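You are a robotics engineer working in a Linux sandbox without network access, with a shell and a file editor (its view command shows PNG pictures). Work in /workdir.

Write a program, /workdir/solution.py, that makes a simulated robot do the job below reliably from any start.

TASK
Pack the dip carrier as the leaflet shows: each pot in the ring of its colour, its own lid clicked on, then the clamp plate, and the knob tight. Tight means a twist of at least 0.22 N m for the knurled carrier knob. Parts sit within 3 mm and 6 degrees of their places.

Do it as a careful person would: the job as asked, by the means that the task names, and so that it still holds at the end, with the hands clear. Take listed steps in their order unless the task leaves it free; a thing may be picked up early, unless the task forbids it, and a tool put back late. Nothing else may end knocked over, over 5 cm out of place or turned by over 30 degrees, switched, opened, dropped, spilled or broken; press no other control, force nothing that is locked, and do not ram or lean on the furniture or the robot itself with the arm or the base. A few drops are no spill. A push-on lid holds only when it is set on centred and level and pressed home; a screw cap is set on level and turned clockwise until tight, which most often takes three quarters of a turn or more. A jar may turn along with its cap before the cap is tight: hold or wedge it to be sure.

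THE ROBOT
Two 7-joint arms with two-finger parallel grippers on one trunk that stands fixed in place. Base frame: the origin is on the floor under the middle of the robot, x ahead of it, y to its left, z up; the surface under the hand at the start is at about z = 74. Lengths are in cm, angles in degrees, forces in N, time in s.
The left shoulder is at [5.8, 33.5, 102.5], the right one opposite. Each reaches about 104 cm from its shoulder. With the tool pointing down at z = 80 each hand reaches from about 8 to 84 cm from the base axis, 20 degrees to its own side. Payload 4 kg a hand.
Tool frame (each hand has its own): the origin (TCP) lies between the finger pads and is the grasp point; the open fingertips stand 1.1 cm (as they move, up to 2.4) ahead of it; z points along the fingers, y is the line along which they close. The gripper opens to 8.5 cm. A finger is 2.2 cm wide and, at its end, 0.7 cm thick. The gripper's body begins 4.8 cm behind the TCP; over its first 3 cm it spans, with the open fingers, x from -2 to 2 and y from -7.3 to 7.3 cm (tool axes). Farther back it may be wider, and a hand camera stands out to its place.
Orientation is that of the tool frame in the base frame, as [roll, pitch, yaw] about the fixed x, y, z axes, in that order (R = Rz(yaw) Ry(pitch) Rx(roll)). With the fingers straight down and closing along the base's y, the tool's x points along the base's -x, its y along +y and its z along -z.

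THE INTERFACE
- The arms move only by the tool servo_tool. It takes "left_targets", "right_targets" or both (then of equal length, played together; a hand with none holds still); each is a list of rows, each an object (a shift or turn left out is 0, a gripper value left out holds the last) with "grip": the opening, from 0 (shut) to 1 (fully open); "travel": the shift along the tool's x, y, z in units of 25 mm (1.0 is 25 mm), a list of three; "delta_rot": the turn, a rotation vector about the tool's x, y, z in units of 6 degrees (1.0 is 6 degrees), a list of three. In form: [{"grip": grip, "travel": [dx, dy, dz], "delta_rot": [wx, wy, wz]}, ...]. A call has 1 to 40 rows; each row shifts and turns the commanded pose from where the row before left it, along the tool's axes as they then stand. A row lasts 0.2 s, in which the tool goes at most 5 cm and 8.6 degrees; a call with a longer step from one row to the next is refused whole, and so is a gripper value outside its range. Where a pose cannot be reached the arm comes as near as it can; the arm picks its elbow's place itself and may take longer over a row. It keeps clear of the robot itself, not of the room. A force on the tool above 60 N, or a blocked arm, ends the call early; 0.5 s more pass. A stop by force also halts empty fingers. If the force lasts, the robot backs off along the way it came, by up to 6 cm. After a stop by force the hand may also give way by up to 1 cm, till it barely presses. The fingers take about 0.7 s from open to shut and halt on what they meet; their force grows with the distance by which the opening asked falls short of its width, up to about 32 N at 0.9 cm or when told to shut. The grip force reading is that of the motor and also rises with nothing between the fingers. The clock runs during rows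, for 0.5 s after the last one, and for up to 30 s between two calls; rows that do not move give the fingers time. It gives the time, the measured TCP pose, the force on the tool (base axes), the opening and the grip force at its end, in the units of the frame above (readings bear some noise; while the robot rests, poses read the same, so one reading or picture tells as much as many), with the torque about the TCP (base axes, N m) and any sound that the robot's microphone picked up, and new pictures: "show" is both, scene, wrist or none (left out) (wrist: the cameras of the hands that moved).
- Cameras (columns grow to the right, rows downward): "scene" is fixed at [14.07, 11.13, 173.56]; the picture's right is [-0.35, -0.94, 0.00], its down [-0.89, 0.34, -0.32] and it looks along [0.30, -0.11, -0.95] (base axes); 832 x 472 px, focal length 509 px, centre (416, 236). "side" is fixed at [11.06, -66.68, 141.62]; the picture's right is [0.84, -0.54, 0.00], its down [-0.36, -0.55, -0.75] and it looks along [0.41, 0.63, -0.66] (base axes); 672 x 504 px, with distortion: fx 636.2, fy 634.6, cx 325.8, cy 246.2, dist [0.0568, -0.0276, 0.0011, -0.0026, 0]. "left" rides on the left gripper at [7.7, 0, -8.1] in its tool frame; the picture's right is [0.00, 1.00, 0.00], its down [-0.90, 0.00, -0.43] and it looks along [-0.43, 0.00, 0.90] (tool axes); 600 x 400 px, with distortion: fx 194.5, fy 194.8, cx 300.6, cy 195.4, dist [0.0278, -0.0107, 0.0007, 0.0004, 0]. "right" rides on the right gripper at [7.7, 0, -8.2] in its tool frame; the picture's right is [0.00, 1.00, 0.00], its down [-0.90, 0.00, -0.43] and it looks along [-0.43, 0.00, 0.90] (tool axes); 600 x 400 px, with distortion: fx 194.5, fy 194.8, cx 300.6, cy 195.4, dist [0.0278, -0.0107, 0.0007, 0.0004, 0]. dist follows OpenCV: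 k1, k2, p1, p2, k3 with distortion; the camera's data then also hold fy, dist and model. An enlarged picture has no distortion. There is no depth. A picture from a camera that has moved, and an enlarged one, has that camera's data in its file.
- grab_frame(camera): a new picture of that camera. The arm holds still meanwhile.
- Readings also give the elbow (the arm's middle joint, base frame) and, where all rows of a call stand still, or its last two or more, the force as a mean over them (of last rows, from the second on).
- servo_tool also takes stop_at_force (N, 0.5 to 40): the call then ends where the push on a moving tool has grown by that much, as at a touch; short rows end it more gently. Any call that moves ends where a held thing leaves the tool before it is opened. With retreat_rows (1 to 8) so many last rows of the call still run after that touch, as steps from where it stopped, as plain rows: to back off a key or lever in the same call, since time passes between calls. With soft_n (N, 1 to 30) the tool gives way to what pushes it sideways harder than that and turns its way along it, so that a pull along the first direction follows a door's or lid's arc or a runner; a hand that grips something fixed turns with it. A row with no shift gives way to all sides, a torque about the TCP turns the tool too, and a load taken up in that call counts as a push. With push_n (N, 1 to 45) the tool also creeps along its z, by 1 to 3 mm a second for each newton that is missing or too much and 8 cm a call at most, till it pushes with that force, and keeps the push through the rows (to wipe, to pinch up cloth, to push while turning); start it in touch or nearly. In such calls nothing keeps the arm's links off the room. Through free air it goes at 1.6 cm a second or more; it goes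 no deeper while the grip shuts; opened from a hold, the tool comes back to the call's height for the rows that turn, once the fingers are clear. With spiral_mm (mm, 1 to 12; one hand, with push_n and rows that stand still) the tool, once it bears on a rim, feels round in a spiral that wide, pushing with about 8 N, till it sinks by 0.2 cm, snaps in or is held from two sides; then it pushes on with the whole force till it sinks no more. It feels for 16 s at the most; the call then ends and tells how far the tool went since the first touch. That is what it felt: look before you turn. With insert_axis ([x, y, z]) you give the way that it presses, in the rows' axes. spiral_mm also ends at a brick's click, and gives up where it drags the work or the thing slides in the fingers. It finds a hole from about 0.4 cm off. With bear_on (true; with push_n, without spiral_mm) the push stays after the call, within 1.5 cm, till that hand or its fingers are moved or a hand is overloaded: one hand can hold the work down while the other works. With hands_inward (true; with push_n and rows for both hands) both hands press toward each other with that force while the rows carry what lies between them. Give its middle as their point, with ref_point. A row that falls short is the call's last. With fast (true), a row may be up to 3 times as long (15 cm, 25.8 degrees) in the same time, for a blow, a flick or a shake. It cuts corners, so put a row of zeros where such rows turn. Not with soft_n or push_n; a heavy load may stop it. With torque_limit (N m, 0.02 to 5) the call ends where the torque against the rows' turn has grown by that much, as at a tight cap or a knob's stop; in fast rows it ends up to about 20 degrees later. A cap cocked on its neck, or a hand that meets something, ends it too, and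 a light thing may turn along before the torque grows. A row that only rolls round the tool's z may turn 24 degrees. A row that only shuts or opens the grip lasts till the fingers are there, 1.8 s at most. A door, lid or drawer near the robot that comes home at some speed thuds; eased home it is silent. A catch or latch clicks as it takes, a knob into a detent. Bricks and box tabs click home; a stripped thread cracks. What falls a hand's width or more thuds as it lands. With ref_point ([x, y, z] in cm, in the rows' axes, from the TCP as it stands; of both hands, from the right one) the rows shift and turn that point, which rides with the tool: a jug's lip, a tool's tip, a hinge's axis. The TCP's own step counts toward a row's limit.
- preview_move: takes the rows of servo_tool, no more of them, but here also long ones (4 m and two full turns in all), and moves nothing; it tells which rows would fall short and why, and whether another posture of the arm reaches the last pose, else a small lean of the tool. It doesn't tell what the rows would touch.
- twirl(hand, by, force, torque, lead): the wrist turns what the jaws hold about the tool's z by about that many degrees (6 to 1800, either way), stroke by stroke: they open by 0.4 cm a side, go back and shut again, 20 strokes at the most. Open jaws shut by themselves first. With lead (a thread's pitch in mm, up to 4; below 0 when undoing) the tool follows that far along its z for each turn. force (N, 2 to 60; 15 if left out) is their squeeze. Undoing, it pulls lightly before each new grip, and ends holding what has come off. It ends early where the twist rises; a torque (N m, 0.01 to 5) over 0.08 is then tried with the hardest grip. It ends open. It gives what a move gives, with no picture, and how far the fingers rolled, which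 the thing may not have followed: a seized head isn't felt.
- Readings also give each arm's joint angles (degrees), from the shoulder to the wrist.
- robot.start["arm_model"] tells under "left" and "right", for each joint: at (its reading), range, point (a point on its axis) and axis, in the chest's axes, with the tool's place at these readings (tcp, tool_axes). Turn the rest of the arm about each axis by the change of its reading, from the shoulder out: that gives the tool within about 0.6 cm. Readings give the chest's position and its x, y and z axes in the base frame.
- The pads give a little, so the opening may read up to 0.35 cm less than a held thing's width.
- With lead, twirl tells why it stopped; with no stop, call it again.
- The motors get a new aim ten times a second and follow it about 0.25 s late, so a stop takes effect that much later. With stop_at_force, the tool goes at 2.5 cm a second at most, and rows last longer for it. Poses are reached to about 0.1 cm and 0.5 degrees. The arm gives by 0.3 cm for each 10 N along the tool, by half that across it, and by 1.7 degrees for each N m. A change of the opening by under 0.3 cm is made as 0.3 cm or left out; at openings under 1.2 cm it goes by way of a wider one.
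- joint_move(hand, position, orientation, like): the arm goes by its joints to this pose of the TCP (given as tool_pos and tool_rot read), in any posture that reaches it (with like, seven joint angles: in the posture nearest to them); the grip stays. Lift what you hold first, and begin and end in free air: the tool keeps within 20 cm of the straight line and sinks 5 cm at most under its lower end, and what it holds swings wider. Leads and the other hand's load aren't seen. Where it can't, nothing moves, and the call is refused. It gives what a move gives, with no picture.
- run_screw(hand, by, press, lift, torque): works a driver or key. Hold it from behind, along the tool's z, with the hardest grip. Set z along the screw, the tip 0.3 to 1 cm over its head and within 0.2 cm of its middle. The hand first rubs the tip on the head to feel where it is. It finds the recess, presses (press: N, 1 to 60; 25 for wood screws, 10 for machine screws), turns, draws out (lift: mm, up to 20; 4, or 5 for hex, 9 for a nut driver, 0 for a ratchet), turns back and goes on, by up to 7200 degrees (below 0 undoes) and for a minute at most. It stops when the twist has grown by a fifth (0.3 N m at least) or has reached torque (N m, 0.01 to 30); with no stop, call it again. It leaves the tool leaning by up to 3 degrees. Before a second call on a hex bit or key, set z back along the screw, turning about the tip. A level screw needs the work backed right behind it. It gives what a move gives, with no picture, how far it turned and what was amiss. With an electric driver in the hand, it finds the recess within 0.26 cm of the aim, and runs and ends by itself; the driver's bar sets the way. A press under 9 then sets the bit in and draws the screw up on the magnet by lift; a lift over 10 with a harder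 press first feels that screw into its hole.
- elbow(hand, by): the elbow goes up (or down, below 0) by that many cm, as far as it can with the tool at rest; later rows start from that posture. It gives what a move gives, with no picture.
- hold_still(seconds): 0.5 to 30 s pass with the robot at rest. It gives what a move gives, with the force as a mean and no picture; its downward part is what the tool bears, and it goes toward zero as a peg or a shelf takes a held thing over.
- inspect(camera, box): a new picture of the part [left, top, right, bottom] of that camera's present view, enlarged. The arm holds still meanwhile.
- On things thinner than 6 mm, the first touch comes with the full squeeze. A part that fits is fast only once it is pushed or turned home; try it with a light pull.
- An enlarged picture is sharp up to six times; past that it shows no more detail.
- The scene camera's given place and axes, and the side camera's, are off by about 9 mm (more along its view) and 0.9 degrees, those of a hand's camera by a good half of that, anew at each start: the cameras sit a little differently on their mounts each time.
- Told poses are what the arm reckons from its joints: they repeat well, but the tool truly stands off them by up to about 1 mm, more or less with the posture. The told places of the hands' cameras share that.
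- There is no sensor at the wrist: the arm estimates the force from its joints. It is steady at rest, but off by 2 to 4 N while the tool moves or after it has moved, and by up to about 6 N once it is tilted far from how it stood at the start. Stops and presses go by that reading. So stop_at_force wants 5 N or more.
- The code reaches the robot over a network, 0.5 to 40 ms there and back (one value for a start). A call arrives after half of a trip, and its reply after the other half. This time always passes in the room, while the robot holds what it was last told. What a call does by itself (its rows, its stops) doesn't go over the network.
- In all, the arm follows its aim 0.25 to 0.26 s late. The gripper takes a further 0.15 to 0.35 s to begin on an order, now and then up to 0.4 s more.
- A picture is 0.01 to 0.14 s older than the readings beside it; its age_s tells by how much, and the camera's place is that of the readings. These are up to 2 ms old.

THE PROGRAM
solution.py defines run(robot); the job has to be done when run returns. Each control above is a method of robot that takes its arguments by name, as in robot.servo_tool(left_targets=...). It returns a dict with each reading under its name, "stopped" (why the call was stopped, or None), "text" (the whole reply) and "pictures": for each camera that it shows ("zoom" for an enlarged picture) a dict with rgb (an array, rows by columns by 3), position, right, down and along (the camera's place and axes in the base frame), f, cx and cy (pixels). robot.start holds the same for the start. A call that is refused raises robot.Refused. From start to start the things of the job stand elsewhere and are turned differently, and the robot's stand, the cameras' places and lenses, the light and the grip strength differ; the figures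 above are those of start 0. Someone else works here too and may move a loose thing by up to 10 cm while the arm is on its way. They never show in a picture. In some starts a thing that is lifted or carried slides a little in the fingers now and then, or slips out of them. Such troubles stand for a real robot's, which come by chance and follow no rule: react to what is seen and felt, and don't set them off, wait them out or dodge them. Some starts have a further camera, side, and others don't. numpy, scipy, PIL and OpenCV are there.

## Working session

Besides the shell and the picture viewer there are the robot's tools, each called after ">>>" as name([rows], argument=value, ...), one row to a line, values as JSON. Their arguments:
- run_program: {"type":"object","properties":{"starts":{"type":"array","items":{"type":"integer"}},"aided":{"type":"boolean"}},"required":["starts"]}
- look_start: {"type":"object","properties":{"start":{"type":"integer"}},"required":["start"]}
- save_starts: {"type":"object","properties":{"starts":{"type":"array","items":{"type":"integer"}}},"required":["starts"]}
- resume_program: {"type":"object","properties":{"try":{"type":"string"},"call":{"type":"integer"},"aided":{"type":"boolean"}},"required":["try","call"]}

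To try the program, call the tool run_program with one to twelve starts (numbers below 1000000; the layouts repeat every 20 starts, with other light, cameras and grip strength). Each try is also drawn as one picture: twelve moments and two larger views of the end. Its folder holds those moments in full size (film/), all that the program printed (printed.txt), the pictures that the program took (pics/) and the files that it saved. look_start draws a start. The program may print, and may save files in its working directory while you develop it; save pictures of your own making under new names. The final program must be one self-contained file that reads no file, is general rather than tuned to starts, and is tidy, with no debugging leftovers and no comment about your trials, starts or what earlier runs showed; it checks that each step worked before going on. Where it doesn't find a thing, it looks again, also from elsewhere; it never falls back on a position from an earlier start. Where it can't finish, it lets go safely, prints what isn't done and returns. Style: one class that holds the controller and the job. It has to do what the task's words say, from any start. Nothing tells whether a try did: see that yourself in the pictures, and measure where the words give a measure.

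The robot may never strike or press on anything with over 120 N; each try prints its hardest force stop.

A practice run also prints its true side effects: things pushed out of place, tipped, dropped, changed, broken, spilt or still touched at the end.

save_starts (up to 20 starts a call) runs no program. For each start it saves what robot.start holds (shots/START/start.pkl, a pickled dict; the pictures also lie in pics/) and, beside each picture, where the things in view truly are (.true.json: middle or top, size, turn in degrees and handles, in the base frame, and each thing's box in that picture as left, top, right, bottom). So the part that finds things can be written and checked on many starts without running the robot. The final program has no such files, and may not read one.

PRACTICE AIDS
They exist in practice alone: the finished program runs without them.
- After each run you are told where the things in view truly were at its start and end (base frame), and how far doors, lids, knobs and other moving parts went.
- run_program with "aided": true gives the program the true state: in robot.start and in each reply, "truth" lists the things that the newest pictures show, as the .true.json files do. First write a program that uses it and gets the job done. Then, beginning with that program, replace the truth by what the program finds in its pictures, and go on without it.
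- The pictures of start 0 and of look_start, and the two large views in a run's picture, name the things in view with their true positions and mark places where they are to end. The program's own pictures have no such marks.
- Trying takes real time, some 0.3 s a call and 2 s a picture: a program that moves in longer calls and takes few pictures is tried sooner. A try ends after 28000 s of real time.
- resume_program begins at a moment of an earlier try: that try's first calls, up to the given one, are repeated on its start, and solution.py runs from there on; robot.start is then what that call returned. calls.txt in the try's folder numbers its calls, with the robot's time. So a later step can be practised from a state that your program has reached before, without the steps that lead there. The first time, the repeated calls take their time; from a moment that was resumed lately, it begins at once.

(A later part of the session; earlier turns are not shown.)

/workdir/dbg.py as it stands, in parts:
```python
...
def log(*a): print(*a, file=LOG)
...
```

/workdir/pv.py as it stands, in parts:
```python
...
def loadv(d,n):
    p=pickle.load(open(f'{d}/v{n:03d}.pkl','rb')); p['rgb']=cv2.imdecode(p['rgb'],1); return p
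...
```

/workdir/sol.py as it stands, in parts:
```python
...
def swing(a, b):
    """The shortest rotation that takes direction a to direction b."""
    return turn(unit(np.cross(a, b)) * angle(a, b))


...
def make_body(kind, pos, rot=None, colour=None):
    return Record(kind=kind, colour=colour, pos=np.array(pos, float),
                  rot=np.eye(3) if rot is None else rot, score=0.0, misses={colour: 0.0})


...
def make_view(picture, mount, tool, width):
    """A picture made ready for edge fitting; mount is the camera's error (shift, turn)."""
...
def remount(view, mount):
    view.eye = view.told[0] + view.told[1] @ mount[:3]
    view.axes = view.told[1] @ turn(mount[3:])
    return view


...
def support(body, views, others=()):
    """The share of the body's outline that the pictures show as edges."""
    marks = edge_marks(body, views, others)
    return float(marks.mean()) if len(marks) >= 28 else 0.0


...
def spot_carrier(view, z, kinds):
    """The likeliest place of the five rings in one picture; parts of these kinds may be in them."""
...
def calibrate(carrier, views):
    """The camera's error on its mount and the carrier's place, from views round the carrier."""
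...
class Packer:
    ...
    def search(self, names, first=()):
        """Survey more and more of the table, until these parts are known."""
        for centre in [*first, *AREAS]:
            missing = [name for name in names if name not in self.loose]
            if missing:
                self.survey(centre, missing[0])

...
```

>>> run_program(starts=[2,5,9,15])

```text
start 2: the program ran to its end; ended at 1458 s after 791 calls; force stops 0; side effects: none; picture: runs/022_start2/film.png
truly, at the start (base frame, cm): slate dip carrier middle [51.7, 1.4, 78.5], turned -91.0 degrees; red dip pot middle [38.9, -18.3, 76.8], turned -91.0 degrees; yellow dip pot middle [48.9, 16.7, 76.8], turned -104.0 degrees; green dip pot middle [41.8, 19.0, 76.8], turned 90.0 degrees; blue dip pot middle [48.4, -25.0, 76.8], turned -89.0 degrees; white dip pot middle [42.2, 31.5, 76.8], turned -133.0 degrees; clamp plate middle [61.6, -18.3, 75.6], turned 92.0 degrees; red dip lid middle [62.2, 17.1, 75.3], turned -73.0 degrees; yellow dip lid middle [49.9, -17.2, 75.3], turned 92.0 degrees; green dip lid middle [59.8, 30.1, 75.3], turned 69.0 degrees; blue dip lid middle [51.0, 31.4, 75.3], turned -158.0 degrees; white dip lid middle [49.6, -35.0, 75.3], turned -16.0 degrees; knurled carrier knob middle [35.0, -28.7, 75.2], turned 167.0 degrees; dip pot board middle [52.8, 26.0, 74.4], turned -90.0 degrees; dip lid board middle [53.0, -24.1, 74.4], turned -88.0 degrees; dip carrier leaflet middle [83.0, 3.2, 87.3], turned -94.0 degrees
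truly, at the end (base frame, cm): slate dip carrier middle [51.7, 1.4, 78.5], turned -91.0 degrees; red dip pot middle [44.9, 1.5, 77.6], turned -74.0 degrees; yellow dip pot middle [49.5, -4.9, 77.6], turned -118.0 degrees; green dip pot middle [57.1, -2.8, 77.6], turned 53.0 degrees; blue dip pot middle [57.3, 5.2, 77.6], turned -50.0 degrees; white dip pot middle [49.8, 7.9, 77.6], turned 77.0 degrees; clamp plate middle [51.7, 1.4, 80.7], turned 120.0 degrees; red dip lid middle [45.0, 1.5, 79.3], turned 170.0 degrees; yellow dip lid middle [49.5, -4.9, 79.3], turned -57.0 degrees; green dip lid middle [57.1, -2.8, 79.3], turned 20.0 degrees; blue dip lid middle [57.3, 5.2, 79.3], turned 175.0 degrees; white dip lid middle [49.8, 7.9, 79.4], turned 56.0 degrees; knurled carrier knob middle [51.7, 1.4, 82.8], turned 39.0 degrees; dip pot board middle [52.8, 26.0, 74.4], turned -90.0 degrees; dip lid board middle [53.0, -24.1, 74.4], turned -88.0 degrees
yellow pot: it slipped out of the fingers
green pot: (test: drop)
green pot: it had toppled and was turned
white pot: (test: side)
white pot: it had toppled and was turned
yellow lid: (test: flip)
yellow lid: it slipped out of the fingers
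red lid: (test: drop)
yellow lid: it had toppled and was turned
yellow lid: it had toppled and was turned
knob: (test: flip)
the carrier is packed
twists -1 4 S3 S29 46 S24 S25 S13 S44 pops 0 0 calls 791 pics 177 sim 1458.3 real 1809

start 5: the program ran to its end; ended at 1387 s after 758 calls; force stops 0; side effects: none; picture: runs/022_start5/film.png
truly, at the start (base frame, cm): slate dip carrier middle [45.5, 1.0, 78.5], turned -89.0 degrees; red dip pot middle [28.8, -16.4, 76.8], turned -144.0 degrees; yellow dip pot middle [42.1, 18.5, 76.8], turned -90.0 degrees; green dip pot middle [32.1, 22.7, 76.8], turned 166.0 degrees; blue dip pot middle [37.9, -33.0, 76.8], turned 4.0 degrees; white dip pot middle [30.8, 32.0, 76.8], turned -106.0 degrees; clamp plate middle [51.9, -18.3, 75.6], turned 90.0 degrees; red dip lid middle [49.8, 20.0, 75.3], turned 91.0 degrees; yellow dip lid middle [38.4, -14.0, 75.3], turned 1.0 degrees; green dip lid middle [50.3, 32.0, 75.3], turned 28.0 degrees; blue dip lid middle [40.8, 28.0, 75.3], turned -168.0 degrees; white dip lid middle [52.9, -41.9, 74.5], turned 69.0 degrees; knurled carrier knob middle [53.1, -29.4, 76.0], turned 175.0 degrees; dip lid board middle [43.1, -23.8, 74.4], turned -90.0 degrees; dip pot board middle [42.6, 26.8, 74.4], turned -89.0 degrees; dip carrier leaflet middle [73.6, 1.0, 87.3], turned -84.0 degrees
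truly, at the end (base frame, cm): slate dip carrier middle [51.8, 1.8, 78.5], turned -89.0 degrees; red dip pot middle [45.0, 1.7, 77.6], turned -139.0 degrees; yellow dip pot middle [49.8, -4.6, 77.6], turned -126.0 degrees; green dip pot middle [57.4, -2.1, 77.6], turned 135.0 degrees; blue dip pot middle [57.3, 5.8, 77.6], turned 4.0 degrees; white dip pot middle [49.7, 8.4, 77.6], turned 100.0 degrees; clamp plate middle [51.8, 1.8, 80.7], turned 109.0 degrees; red dip lid middle [45.1, 1.7, 79.3], turned 69.0 degrees; yellow dip lid middle [49.8, -4.6, 79.3], turned 4.0 degrees; green dip lid middle [57.4, -2.1, 79.3], turned 152.0 degrees; blue dip lid middle [57.3, 5.8, 79.4], turned -135.0 degrees; white dip lid middle [49.7, 8.3, 79.3], turned 86.0 degrees; knurled carrier knob middle [51.8, 1.8, 82.8], turned 25.0 degrees; dip pot board middle [42.6, 26.8, 74.4], turned -89.0 degrees; dip lid board middle [43.1, -23.8, 74.4], turned -90.0 degrees; tea towel middle [71.7, 51.9, 76.2], its own corners [[73.0, 65.5, 74.1], [65.9, 51.3, 74.1], [79.4, 40.5, 74.1], [73.9, 48.9, 79.4]], 19% lying open
yellow pot: (test: drop)
white pot: (test: side)
white pot: it had toppled and was turned
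blue lid: (test: drop)
blue lid: it had toppled and was turned
green lid: (test: flip)
green lid: it wasn't seen well enough to take it
green lid: it had toppled and was turned
blue lid: it had toppled and was turned
green lid: it had toppled and was turned
knob: (test: flip)
the carrier is packed
twists 25 S24 S22 S47 S12 S25 S19 pops 3 3 calls 758 pics 171 sim 1386.8 real 1676

start 9: the program ran to its end; ended at 1352 s after 711 calls; force stops 0; side effects: none; picture: runs/022_start9/film.png
truly, at the start (base frame, cm): slate dip carrier middle [47.1, -4.0, 78.5], turned 1.0 degrees; red dip pot middle [28.1, -21.9, 76.8], turned -63.0 degrees; yellow dip pot middle [34.4, 18.5, 76.8], turned 76.0 degrees; green dip pot middle [32.0, 10.8, 76.8], turned -83.0 degrees; blue dip pot middle [48.4, -34.6, 76.8], turned -62.0 degrees; white dip pot middle [31.7, 26.3, 76.8], turned -170.0 degrees; clamp plate middle [51.6, -23.8, 75.6], turned 88.0 degrees; red dip lid middle [50.0, 14.8, 75.3], turned 93.0 degrees; yellow dip lid middle [40.1, -21.9, 75.3], turned 88.0 degrees; green dip lid middle [49.7, 23.8, 75.3], turned 93.0 degrees; blue dip lid middle [41.0, 26.4, 75.3], turned -71.0 degrees; white dip lid middle [25.9, -31.4, 75.0], turned 165.0 degrees; knurled carrier knob middle [42.1, -42.6, 75.5], turned -170.0 degrees; dip lid board middle [42.7, -29.0, 74.4], turned -92.0 degrees; dip pot board middle [42.7, 21.5, 74.4], turned -87.0 degrees; dip carrier leaflet middle [73.9, -2.5, 87.3], turned -81.0 degrees
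truly, at the end (base frame, cm): slate dip carrier middle [47.1, -4.0, 78.5], turned 0.0 degrees; red dip pot middle [47.2, -10.9, 77.6], turned -106.0 degrees; yellow dip pot middle [53.7, -5.9, 77.6], turned 123.0 degrees; green dip pot middle [51.1, 1.5, 77.6], turned -77.0 degrees; blue dip pot middle [43.1, 1.4, 77.6], turned 172.0 degrees; white dip pot middle [40.7, -6.1, 77.6], turned 156.0 degrees; clamp plate middle [47.2, -4.0, 80.7], turned 112.0 degrees; red dip lid middle [47.2, -10.8, 79.4], turned 62.0 degrees; yellow dip lid middle [53.6, -5.9, 79.3], turned 130.0 degrees; green dip lid middle [51.1, 1.5, 79.3], turned 61.0 degrees; blue dip lid middle [43.1, 1.4, 79.4], turned -120.0 degrees; white dip lid middle [40.7, -6.1, 79.3], turned -73.0 degrees; knurled carrier knob middle [47.1, -4.0, 82.8], turned -3.0 degrees; dip lid board middle [42.7, -29.0, 74.4], turned -92.0 degrees; dip pot board middle [42.7, 21.5, 74.4], turned -87.0 degrees; tea towel middle [71.7, 46.9, 76.2], its own corners [[73.0, 60.5, 74.1], [65.9, 46.3, 74.1], [79.4, 35.5, 74.1], [73.9, 43.9, 79.4]], 19% lying open
red pot: (test: side)
red pot: it had toppled and was turned
blue pot: (test: drop)
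green lid: (test: flip)
green lid: it had toppled and was turned
blue lid: (test: drop)
green lid: it had toppled and was turned
knob: (test: side)
knob: it had toppled and was turned
the carrier is packed
twists 6 S0 -20 S-8 -16 -1 1 -1 5 S3 S42 S34 S6 S44 pops 0 0 calls 711 pics 141 sim 1352.1 real 1666

start 15: the program ran to its end; ended at 1593 s after 914 calls; force stops 0; side effects: none; picture: runs/022_start15/film.png
truly, at the start (base frame, cm): slate dip carrier middle [42.8, 1.0, 78.5], turned -90.0 degrees; red dip pot middle [30.1, -15.4, 76.8], turned -114.0 degrees; yellow dip pot middle [39.8, 16.6, 76.8], turned 41.0 degrees; green dip pot middle [31.8, 19.0, 76.8], turned 90.0 degrees; blue dip pot middle [31.7, -30.5, 76.8], turned 157.0 degrees; white dip pot middle [31.5, 31.1, 76.8], turned -114.0 degrees; clamp plate middle [52.0, -18.6, 75.6], turned 91.0 degrees; red dip lid middle [49.8, 19.0, 75.3], turned 90.0 degrees; yellow dip lid middle [40.4, -17.4, 75.3], turned 91.0 degrees; green dip lid middle [49.9, 32.0, 75.3], turned 14.0 degrees; blue dip lid middle [40.8, 28.0, 75.3], turned 90.0 degrees; white dip lid middle [46.1, -35.6, 75.3], turned 95.0 degrees; knurled carrier knob middle [39.2, -29.6, 76.0], turned -134.0 degrees; dip pot board middle [42.8, 26.0, 74.4], turned -90.0 degrees; dip lid board middle [43.3, -24.3, 74.4], turned -89.0 degrees; dip carrier leaflet middle [73.3, 9.9, 87.3], turned -97.0 degrees
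truly, at the end (base frame, cm): slate dip carrier middle [42.9, 1.0, 78.5], turned -91.0 degrees; red dip pot middle [36.2, 1.1, 77.6], turned -2.0 degrees; yellow dip pot middle [40.7, -5.4, 77.6], turned 25.0 degrees; green dip pot middle [48.3, -3.1, 77.6], turned 66.0 degrees; blue dip pot middle [48.4, 5.0, 77.6], turned 90.0 degrees; white dip pot middle [40.8, 7.6, 77.6], turned -128.0 degrees; clamp plate middle [42.9, 1.0, 80.7], turned 115.0 degrees; red dip lid middle [36.2, 1.1, 79.3], turned 30.0 degrees; yellow dip lid middle [40.7, -5.3, 79.3], turned 105.0 degrees; green dip lid middle [48.3, -3.1, 79.3], turned -38.0 degrees; blue dip lid middle [48.4, 5.0, 79.3], turned 61.0 degrees; white dip lid middle [40.8, 7.5, 79.3], turned 105.0 degrees; knurled carrier knob middle [42.9, 1.0, 82.8], turned -31.0 degrees; dip pot board middle [42.8, 26.0, 74.4], turned -90.0 degrees; dip lid board middle [43.3, -24.3, 74.4], turned -89.0 degrees; tea towel middle [71.7, 51.9, 76.2], its own corners [[73.0, 65.5, 74.1], [65.9, 51.3, 74.1], [79.4, 40.5, 74.1], [74.0, 48.9, 79.4]], 19% lying open
red pot: (test: side)
white pot: (test: drop)
blue lid: (test: flip)
green lid: (test: drop)
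blue lid: it had toppled and was turned
blue lid: it had toppled and was turned
knob: (test: drop)
knob: it had toppled and was turned
knob: it had toppled and was turned
knob: it didn't get tight
the carrier is packed
twists 0 10 S27 S36 S37 S4 S-3 S11 S32 S3 S-17 S9 S-5 S20 S7 S-12 S15 S20 S22 S1 S-2 S8 S16 S9 S15 S19 S20 S1 S13 S9 S10 pops 0 0 calls 914 pics 157 sim 1593.1 real 2149
```

```bash
cd /workdir; grep -E "STROKE|^> |^!!" runs/022_start15/log.txt | sed -n '/tighten/,$p' | awk '{ if ($1=="STROKE") printf "%s%s/%s ", ($4=="True"?"S":""), $3, $2; else print "\n" $0 }'; echo; n=$(grep -n "> tighten" runs/022_start15/log.txt | head -1 | cut -d: -f1); sed -n "$((n+60)),$((n+105))p" runs/022_start15/log.txt | sed -e 's/ J \[[^]]*\]//' -e 's/, /,/g' -e 's/^ *//' -e 's/  */ /g' | cut -c1-210
```

```text
> tighten (after call 605)
0.07/216 0.01/216 S0.00/216 0.07/42 0.04/216 0.07/216 0.05/216 0.05/216 -0.01/216 -0.01/216 0.10/216 S0.27/216 S0.36/42 S0.37/42 S0.04/42 S-0.03/42 S0.11/42 S0.32/42 S0.03/42 S-0.17/42 S0.10/42 S-0.05/42 S0.20/42 S0.08/42 S-0.12/42 S0.15/42 S0.20/42 S0.22/42 S0.01/42 S-0.02/42 S0.08/42 S0.16/42 S0.09/42 S0.15/42 S0.19/42 S0.21/42 S0.02/42 S0.13/42 S0.09/42 S0.11/42 S0.07/42 S0.16/42 S-0.01/42 0.19/42 S0.21/216 
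!! tighten: it didn't get tight

!! pack: it didn't get tight

> put_back (after call 830)

> find_carrier (after call 830)

> pack ('knob', None) (after call 842)

> on_seat ('knob', None) (after call 842)

> tighten (after call 844)
S0.07/216 S0.32/42 S0.02/42 S0.24/42 S-0.13/42 S0.11/42 S0.27/42 S0.13/42 S0.01/42 S0.25/42 S0.30/42 S0.21/42 S0.25/42 
> press_lids_again (after call 911)

> on_seat ('knob', None) (after call 911)

> put_back (after call 913)

STROKE 216 -0.01 False 
#656 servo r n31 t 1249.4 [42.62,0.93,84.61] [179.9,0.0,155.8] F [0.5,-1.5,-3.3] Mz 0.03 w 4.62 [-0.05 -0.02 -0.08] 
#657 servo r n1 g0.00 t 1251.0 [42.66,1.02,84.64] [179.7,0.0,155.8] F [-1.8,-0.1,-2.9] Mz 0.05 w 3.4 [-0.01 0.07 -0.05] 
#658 servo r n28 {'torque_limit': 0.32} t 1257.9 [42.83,0.91,84.58] [-179.8,0.0,-48.3] F [3.7,-0.3,-2.4] Mz 0.22 w 3.4 [ 0.16 -0.04 -0.03] 
#659 servo r n4 t 1259.2 [42.82,0.9,84.57] [-179.8,-0.1,-60.4] F [2.7,-0.7,-2.3] Mz 0.16 w 3.4 [ 0.15 -0.05 -0.04] 
#660 servo r n1 g0.54 t 1260.3 [42.65,0.96,84.57] [-179.8,-0.1,-60.4] F [-0.6,-1.6,-2.5] Mz 0.06 w 4.55 [-0.02 0.01 -0.04] 
STROKE 216 0.10 False 
#661 servo r n31 t 1267.0 [42.65,0.89,84.63] [179.8,0.0,155.5] F [0.3,-1.8,-2.8] Mz -0.02 w 4.55 [-0.02 -0.06 -0.06] 
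#662 servo r n1 g0.00 t 1268.3 [42.69,1.0,84.69] [179.6,0.0,155.5] F [1.1,-1.0,-3.3] Mz 0.0 w 3.4 [0.02 0.05 0. ] 
#663 servo r n28 {'torque_limit': 0.32} t 1270.2 [42.71,1.04,84.67] [179.8,0.1,132.8] F [0.6,-1.1,-0.7] Mz -0.1 w 3.4 [0.04 0.09 0.06] stopped in row 4 (right hand): the torque grew by the amount asked; th 
#664 servo r n4 t 1271.5 [42.73,1.03,84.67] [179.8,0.0,121.7] F [2.7,0.9,-0.7] Mz 0.43 w 3.4 [0.06 0.08 0.06] 
#665 servo r n1 g0.54 t 1272.7 [42.66,0.89,84.56] [179.8,0.0,121.2] F [0.5,-0.9,-2.0] Mz 0.16 w 4.59 [-0.01 -0.06 -0.05] 
STROKE 216 0.27 True 
#666 servo r n9 t 1275.0 [42.68,0.93,84.62] [179.9,-0.1,69.4] F [1.5,-1.0,-3.4] Mz 0.04 w 4.59 [ 0.01 -0.02 -0.01] 
#667 servo r n1 g0.00 t 1276.6 [42.73,0.92,84.64] [179.8,-0.2,69.4] F [4.0,-0.5,-3.2] Mz 0.14 w 3.37 [ 0.06 -0.03 0.01] 
#668 servo r n5 {'torque_limit': 0.32} t 1277.5 [42.71,0.87,84.64] [179.9,0.1,67.3] F [0.6,-2.3,-2.9] Mz 0.0 w 3.37 [ 0.04 -0.08 0.03] stopped in row 2 (right hand): the torque grew by the amount asked; th {'he
#669 servo r n4 t 1278.8 [42.69,0.89,84.63] [179.8,0.2,56.0] F [2.1,-4.9,-3.4] Mz 0.42 w 3.37 [ 0.02 -0.06 0.02] {'heard': 'snap'}
#670 servo r n1 g0.54 t 1279.9 [42.68,0.97,84.61] [179.8,0.2,55.4] F [0.7,-1.2,-3.5] Mz 0.06 w 4.62 [ 0.01 0.02 -0. ] 
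STROKE 42 0.36 True popsnap
#671 servo r n4 t 1281.2 [42.73,0.99,84.64] [-179.9,-0.1,69.0] F [0.4,-1.2,-3.2] Mz 0.09 w 4.62 [0.06 0.04 0.01] 
#672 servo r n1 g0.00 t 1282.8 [42.77,0.98,84.67] [-179.9,-0.1,69.0] F [1.5,-2.3,-1.3] Mz 0.25 w 3.4 [0.1 0.03 0.04] 
#673 servo r n5 {'torque_limit': 0.32} t 1284.0 [42.76,0.96,84.66] [-180.0,-0.2,57.7] F [0.6,-1.4,-2.4] Mz -0.21 w 3.37 [0.09 0.01 0.05] stopped in row 3 (right hand): the torque grew by the amount asked; th 
#674 servo r n4 t 1285.3 [42.69,0.9,84.66] [179.9,-0.3,47.0] F [1.9,-0.9,-2.2] Mz 0.44 w 3.37 [ 0.02 -0.05 0.05] 
#675 servo r n1 g0.54 t 1286.4 [42.69,0.9,84.66] [179.9,-0.4,46.5] F [-0.8,-0.6,-2.5] Mz 0.07 w 4.62 [ 0.02 -0.05 0.05] 
STROKE 42 0.37 True popsnap
#676 servo r n6 t 1288.1 [42.65,0.9,84.65] [-180.0,0.0,69.8] F [1.2,-1.1,-3.3] Mz 0.06 w 4.62 [-0.02 -0.05 0.02] 
#677 servo r n1 g0.00 t 1289.7 [42.73,0.88,84.68] [179.9,-0.1,69.8] F [2.5,-1.8,-2.0] Mz 0.18 w 3.4 [ 0.06 -0.07 0.05] 
#678 servo r n5 {'torque_limit': 0.32} t 1290.5 [42.74,0.93,84.67] [179.7,-0.1,68.5] F [2.4,-1.8,-2.8] Mz -0.14 w 3.4 [ 0.07 -0.02 0.06] stopped in row 2 (right hand): the torque grew by the amount asked; th 
#679 servo r n4 t 1291.9 [42.71,0.89,84.67] [179.8,-0.1,56.6] F [2.9,-1.4,-2.4] Mz 0.07 w 3.37 [ 0.04 -0.06 0.06] 
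#680 servo r n1 g0.54 t 1293.0 [42.65,0.94,84.65] [179.8,-0.1,56.6] F [1.1,-1.9,-2.8] Mz 0.03 w 4.55 [-0.02 -0.01 0.04] 
STROKE 42 0.04 True popsnap
#681 servo r n4 t 1294.3 [42.68,0.94,84.58] [-179.9,0.2,69.2] F [1.0,-1.4,-2.5] Mz 0.09 w 4.55 [ 0.01 -0.01 -0.05] 
#682 servo r n1 g0.00 t 1295.6 [42.75,0.9,84.68] [180.0,0.2,69.2] F [2.6,-2.6,-1.3] Mz 0.09 w 3.4 [ 0.08 -0.05 0.05] 
#683 servo r n5 {'torque_limit': 0.32} t 1296.4 [42.75,0.94,84.67] [179.7,0.2,67.2] F [1.2,-2.2,-1.9] Mz -0.25 w 3.4 [ 0.08 -0.01 0.06] stopped in row 2 (right hand): the torque grew by the amount asked; th 
#684 servo r n4 t 1297.7 [42.73,0.92,84.66] [179.8,0.2,55.7] F [4.4,-1.9,-2.8] Mz 0.03 w 3.37 [ 0.06 -0.03 0.05] 
#685 servo r n1 g0.54 t 1298.8 [42.62,0.99,84.68] [179.8,0.2,55.7] F [1.1,-1.2,-3.4] Mz 0.06 w 4.55 [-0.05 0.04 0.07] 
STROKE 42 -0.03 True popsnap
#686 servo r n4 t 1300.2 [42.66,0.98,84.68] [-180.0,-0.2,69.7] F [0.8,-1.5,-2.4] Mz 0.06 w 4.55 [-0.01 0.03 0.05] 
#687 servo r n1 g0.00 t 1301.3 [42.75,0.94,84.69] [179.9,-0.2,69.7] F [3.4,-2.0,-1.8] Mz -0.1 w 3.4 [ 0.08 -0.01 0.06] 
#688 servo r n5 {'torque_limit': 0.32} t 1302.1 [42.74,0.91,84.68] [180.0,0.2,67.8] F [0.4,-2.3,-1.8] Mz 0.05 w 3.4 [ 0.07 -0.04 0.07] stopped in row 2 (right hand): the torque grew by the amount asked; th 
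#689 servo r n4 t 1303.4 [42.8,1.01,84.68] [179.9,0.2,56.2] F [3.0,-2.4,-3.1] Mz 0.16 w 3.37 [0.13 0.06 0.07] 
#690 servo r n1 g0.54 t 1304.5 [42.7,0.99,84.7] [179.9,0.2,56.2] F [0.4,-1.4,-3.0] Mz 0.05 w 4.62 [0.03 0.04 0.09] 
STROKE 42 0.11 True popsnap
#691 servo r n4 t 1305.9 [42.7,1.04,84.74] [-179.9,-0.1,69.3] F [1.0,-0.7,-2.5] Mz -0.02 w 4.62 [0.03 0.09 0.11] 
#692 servo r n1 g0.00 t 1307.7 [42.79,1.02,84.71] [180.0,-0.2,69.4] F [3.7,-1.7,-2.6] Mz -0.07 w 3.4 [0.12 0.07 0.08] 
#693 servo r n5 {'torque_limit': 0.32} t 1309.5 [42.73,0.94,84.7] [179.8,0.0,50.6] F [0.4,-2.6,-2.3] Mz -0.24 w 3.37 [ 0.06 -0.01 0.09] stopped in row 5 (right hand): the torque grew by the amount asked; th 
```

```bash
cd /workdir; cat > t14.py <<'EOF'
import sol as S, pv, glob, re, numpy as np
np.set_printoptions(precision=2, suppress=True, linewidth=200)
res=[]
_ls=S.least_squares
def ls(f,x0):
    r=_ls(f,x0); res.append(np.sqrt(np.mean(r.fun**2))); return r
S.least_squares=ls
for d in sorted(glob.glob('runs/019_*')+glob.glob('runs/022_*')+glob.glob('runs/017_*'))[::2]:
    L=open(d+'/log.txt').read()
    m=re.search(r'fit  carrier \[(.*?)\].*pics \[(\d+), (\d+), (\d+), (\d+)\]',L)
    ns=[int(x) for x in m.groups()[1:]]
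    P=[pv.loadv(d,n) for n in ns]
    mk=lambda p:S.make_view(p,np.zeros(6),p['tool'],p['width'])
    c=S.spot_carrier(mk(pv.loadv(d,ns[0]-1)),75.6,[]); c=S.make_body('carrier',np.r_[c.pos[:2],75.6],S.swing(c.rot[:,2],S.UP)@c.rot)
    out=[]
    for shift,k in((0,0),(.3,2),(.6,1),(1,3),(1.5,2),(3,3)):
        Q=[dict(p,position=np.array(p['position'])+[shift*(i>=k),0,0]) for i,p in enumerate(P)]
        V=[mk(p) for p in Q]; r=S.calibrate(c,V)
        if shift==0: m0=r[0]
        out.append('none' if r is None else '%.3f/%.2f/%.2f'%(res[-1],np.abs(r[0]-m0)[:3].max(),min(S.support(r[1],[S.remount(v,r[0])]) for v in V)))
    print(d[5:],*out)
EOF
python3 t14.py
```

```text
017_start10 0.021/0.00/0.80 0.052/0.22/0.39 0.107/0.80/0.28 0.158/0.40/0.26 0.222/1.14/0.23 0.019/0.02/0.04
017_start12 0.020/0.00/0.82 0.046/0.26/0.47 0.102/0.77/0.27 0.158/0.37/0.25 0.219/1.30/0.25 0.020/0.01/0.04
017_start14 0.022/0.00/0.78 0.042/0.22/0.48 0.099/0.80/0.30 0.166/0.40/0.26 0.208/1.15/0.23 0.480/1.27/0.16
017_start16 0.022/0.00/0.80 0.050/0.22/0.42 0.112/0.70/0.27 0.160/0.44/0.26 0.214/1.15/0.23 0.471/1.37/0.16
017_start19 0.021/0.00/0.80 0.043/0.22/0.51 0.100/0.80/0.30 0.158/0.45/0.25 0.205/1.14/0.23 0.477/1.42/0.16
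017_start8 0.022/0.00/0.78 0.053/0.23/0.38 0.109/0.82/0.27 0.167/0.38/0.25 0.229/1.18/0.24 0.483/1.23/0.18
019_start120 0.021/0.00/0.82 0.053/0.25/0.39 0.111/0.76/0.26 0.160/0.38/0.25 0.227/1.25/0.22 0.482/1.23/0.17
019_start122 0.020/0.00/0.80 0.044/0.24/0.47 0.099/0.79/0.30 0.158/0.41/0.25 0.208/1.21/0.24 0.475/1.30/0.16
019_start124 0.022/0.00/0.79 0.045/0.26/0.46 0.105/0.83/0.29 0.167/0.40/0.25 0.209/1.29/0.23 0.483/1.29/0.17
019_start126 0.021/0.00/0.81 0.047/0.21/0.44 0.107/0.76/0.27 0.159/0.45/0.25 0.207/1.08/0.25 0.472/1.40/0.15
019_start14 0.021/0.00/0.79 0.051/0.22/0.39 0.104/0.79/0.29 0.163/0.40/0.26 0.217/1.13/0.23 0.477/1.27/0.15
019_start3 0.022/0.00/0.78 0.044/0.23/0.46 0.102/0.80/0.29 0.158/0.38/0.24 0.212/1.16/0.23 0.022/0.01/0.06
022_start15 0.021/0.00/0.81 0.052/0.23/0.39 0.105/0.76/0.29 0.167/0.44/0.26 0.222/1.15/0.24 0.019/0.03/0.03
022_start5 0.019/0.00/0.83 0.048/0.23/0.44 0.102/0.79/0.29 0.159/0.38/0.26 0.223/1.16/0.24 0.481/1.24/0.17
```

```bash
cd /workdir; ls; cat mk.sh; wc -l vis.py ctl.py dbg.py; cat ed.py
```

```text
__pycache__
all.txt
c1.py
c2.py
c3.py
c4.py
c5.py
c6.py
cal.pkl
cal0.pkl
col.pkl
ctl.py
ctl_v1.py
ctl_v2.py
ctl_v3.py
dbg.py
ds.py
e1.py
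e10.py
e11.py
e2.py
e3.py
e4.py
e5.py
e6.py
e7.py
e8.py
e9.py
ed.py
f1.py
f2.py
fit0.py
lg.sh
lib.py
mk.sh
mont.py
p1.py
p2.py
p3.py
p4.py
p5.py
p6.py
p7.py
pics
pv.py
r1.py
r2.py
res.pkl
runs
sc.py
sc2.py
shots
sol.py
solution.py
start0
t1.py
t10.py
t11.py
t12.py
t13.py
t14.py
t2.py
t3.py
t4.py
t5.py
t6.py
t7.py
t8.py
t9.py
v
vis.py
vis_v1.py
vis_v2.py
vis_v3.py
x0.pkl
x1.pkl
#!/bin/sh
cat vis.py ctl.py > sol.py
if [ "$1" = final ]; then cp sol.py solution.py; else cat sol.py dbg.py $1 > solution.py; fi
python3 -m py_compile solution.py
  529 vis.py
  696 ctl.py
   74 dbg.py
 1299 total
import re
class Ed:
    def __init__(s,f): s.f='/workdir/'+f; s.s=open(s.f).read()
    def rep(s,a,b):
        assert s.s.count(a)==1,(a,s.s.count(a)); s.s=s.s.replace(a,b)
    def method(s,name,new):
        m=re.search(r'    def %s\(self.*?(?=\n    def |\n    # ---|\n\ndef )'%name,s.s,re.S)
        s.s=s.s[:m.start()]+(new.strip('\n')+'\n' if new else '')+s.s[m.end()+(0 if new else 1):]
    def save(s): open(s.f,'w').write(s.s)
```

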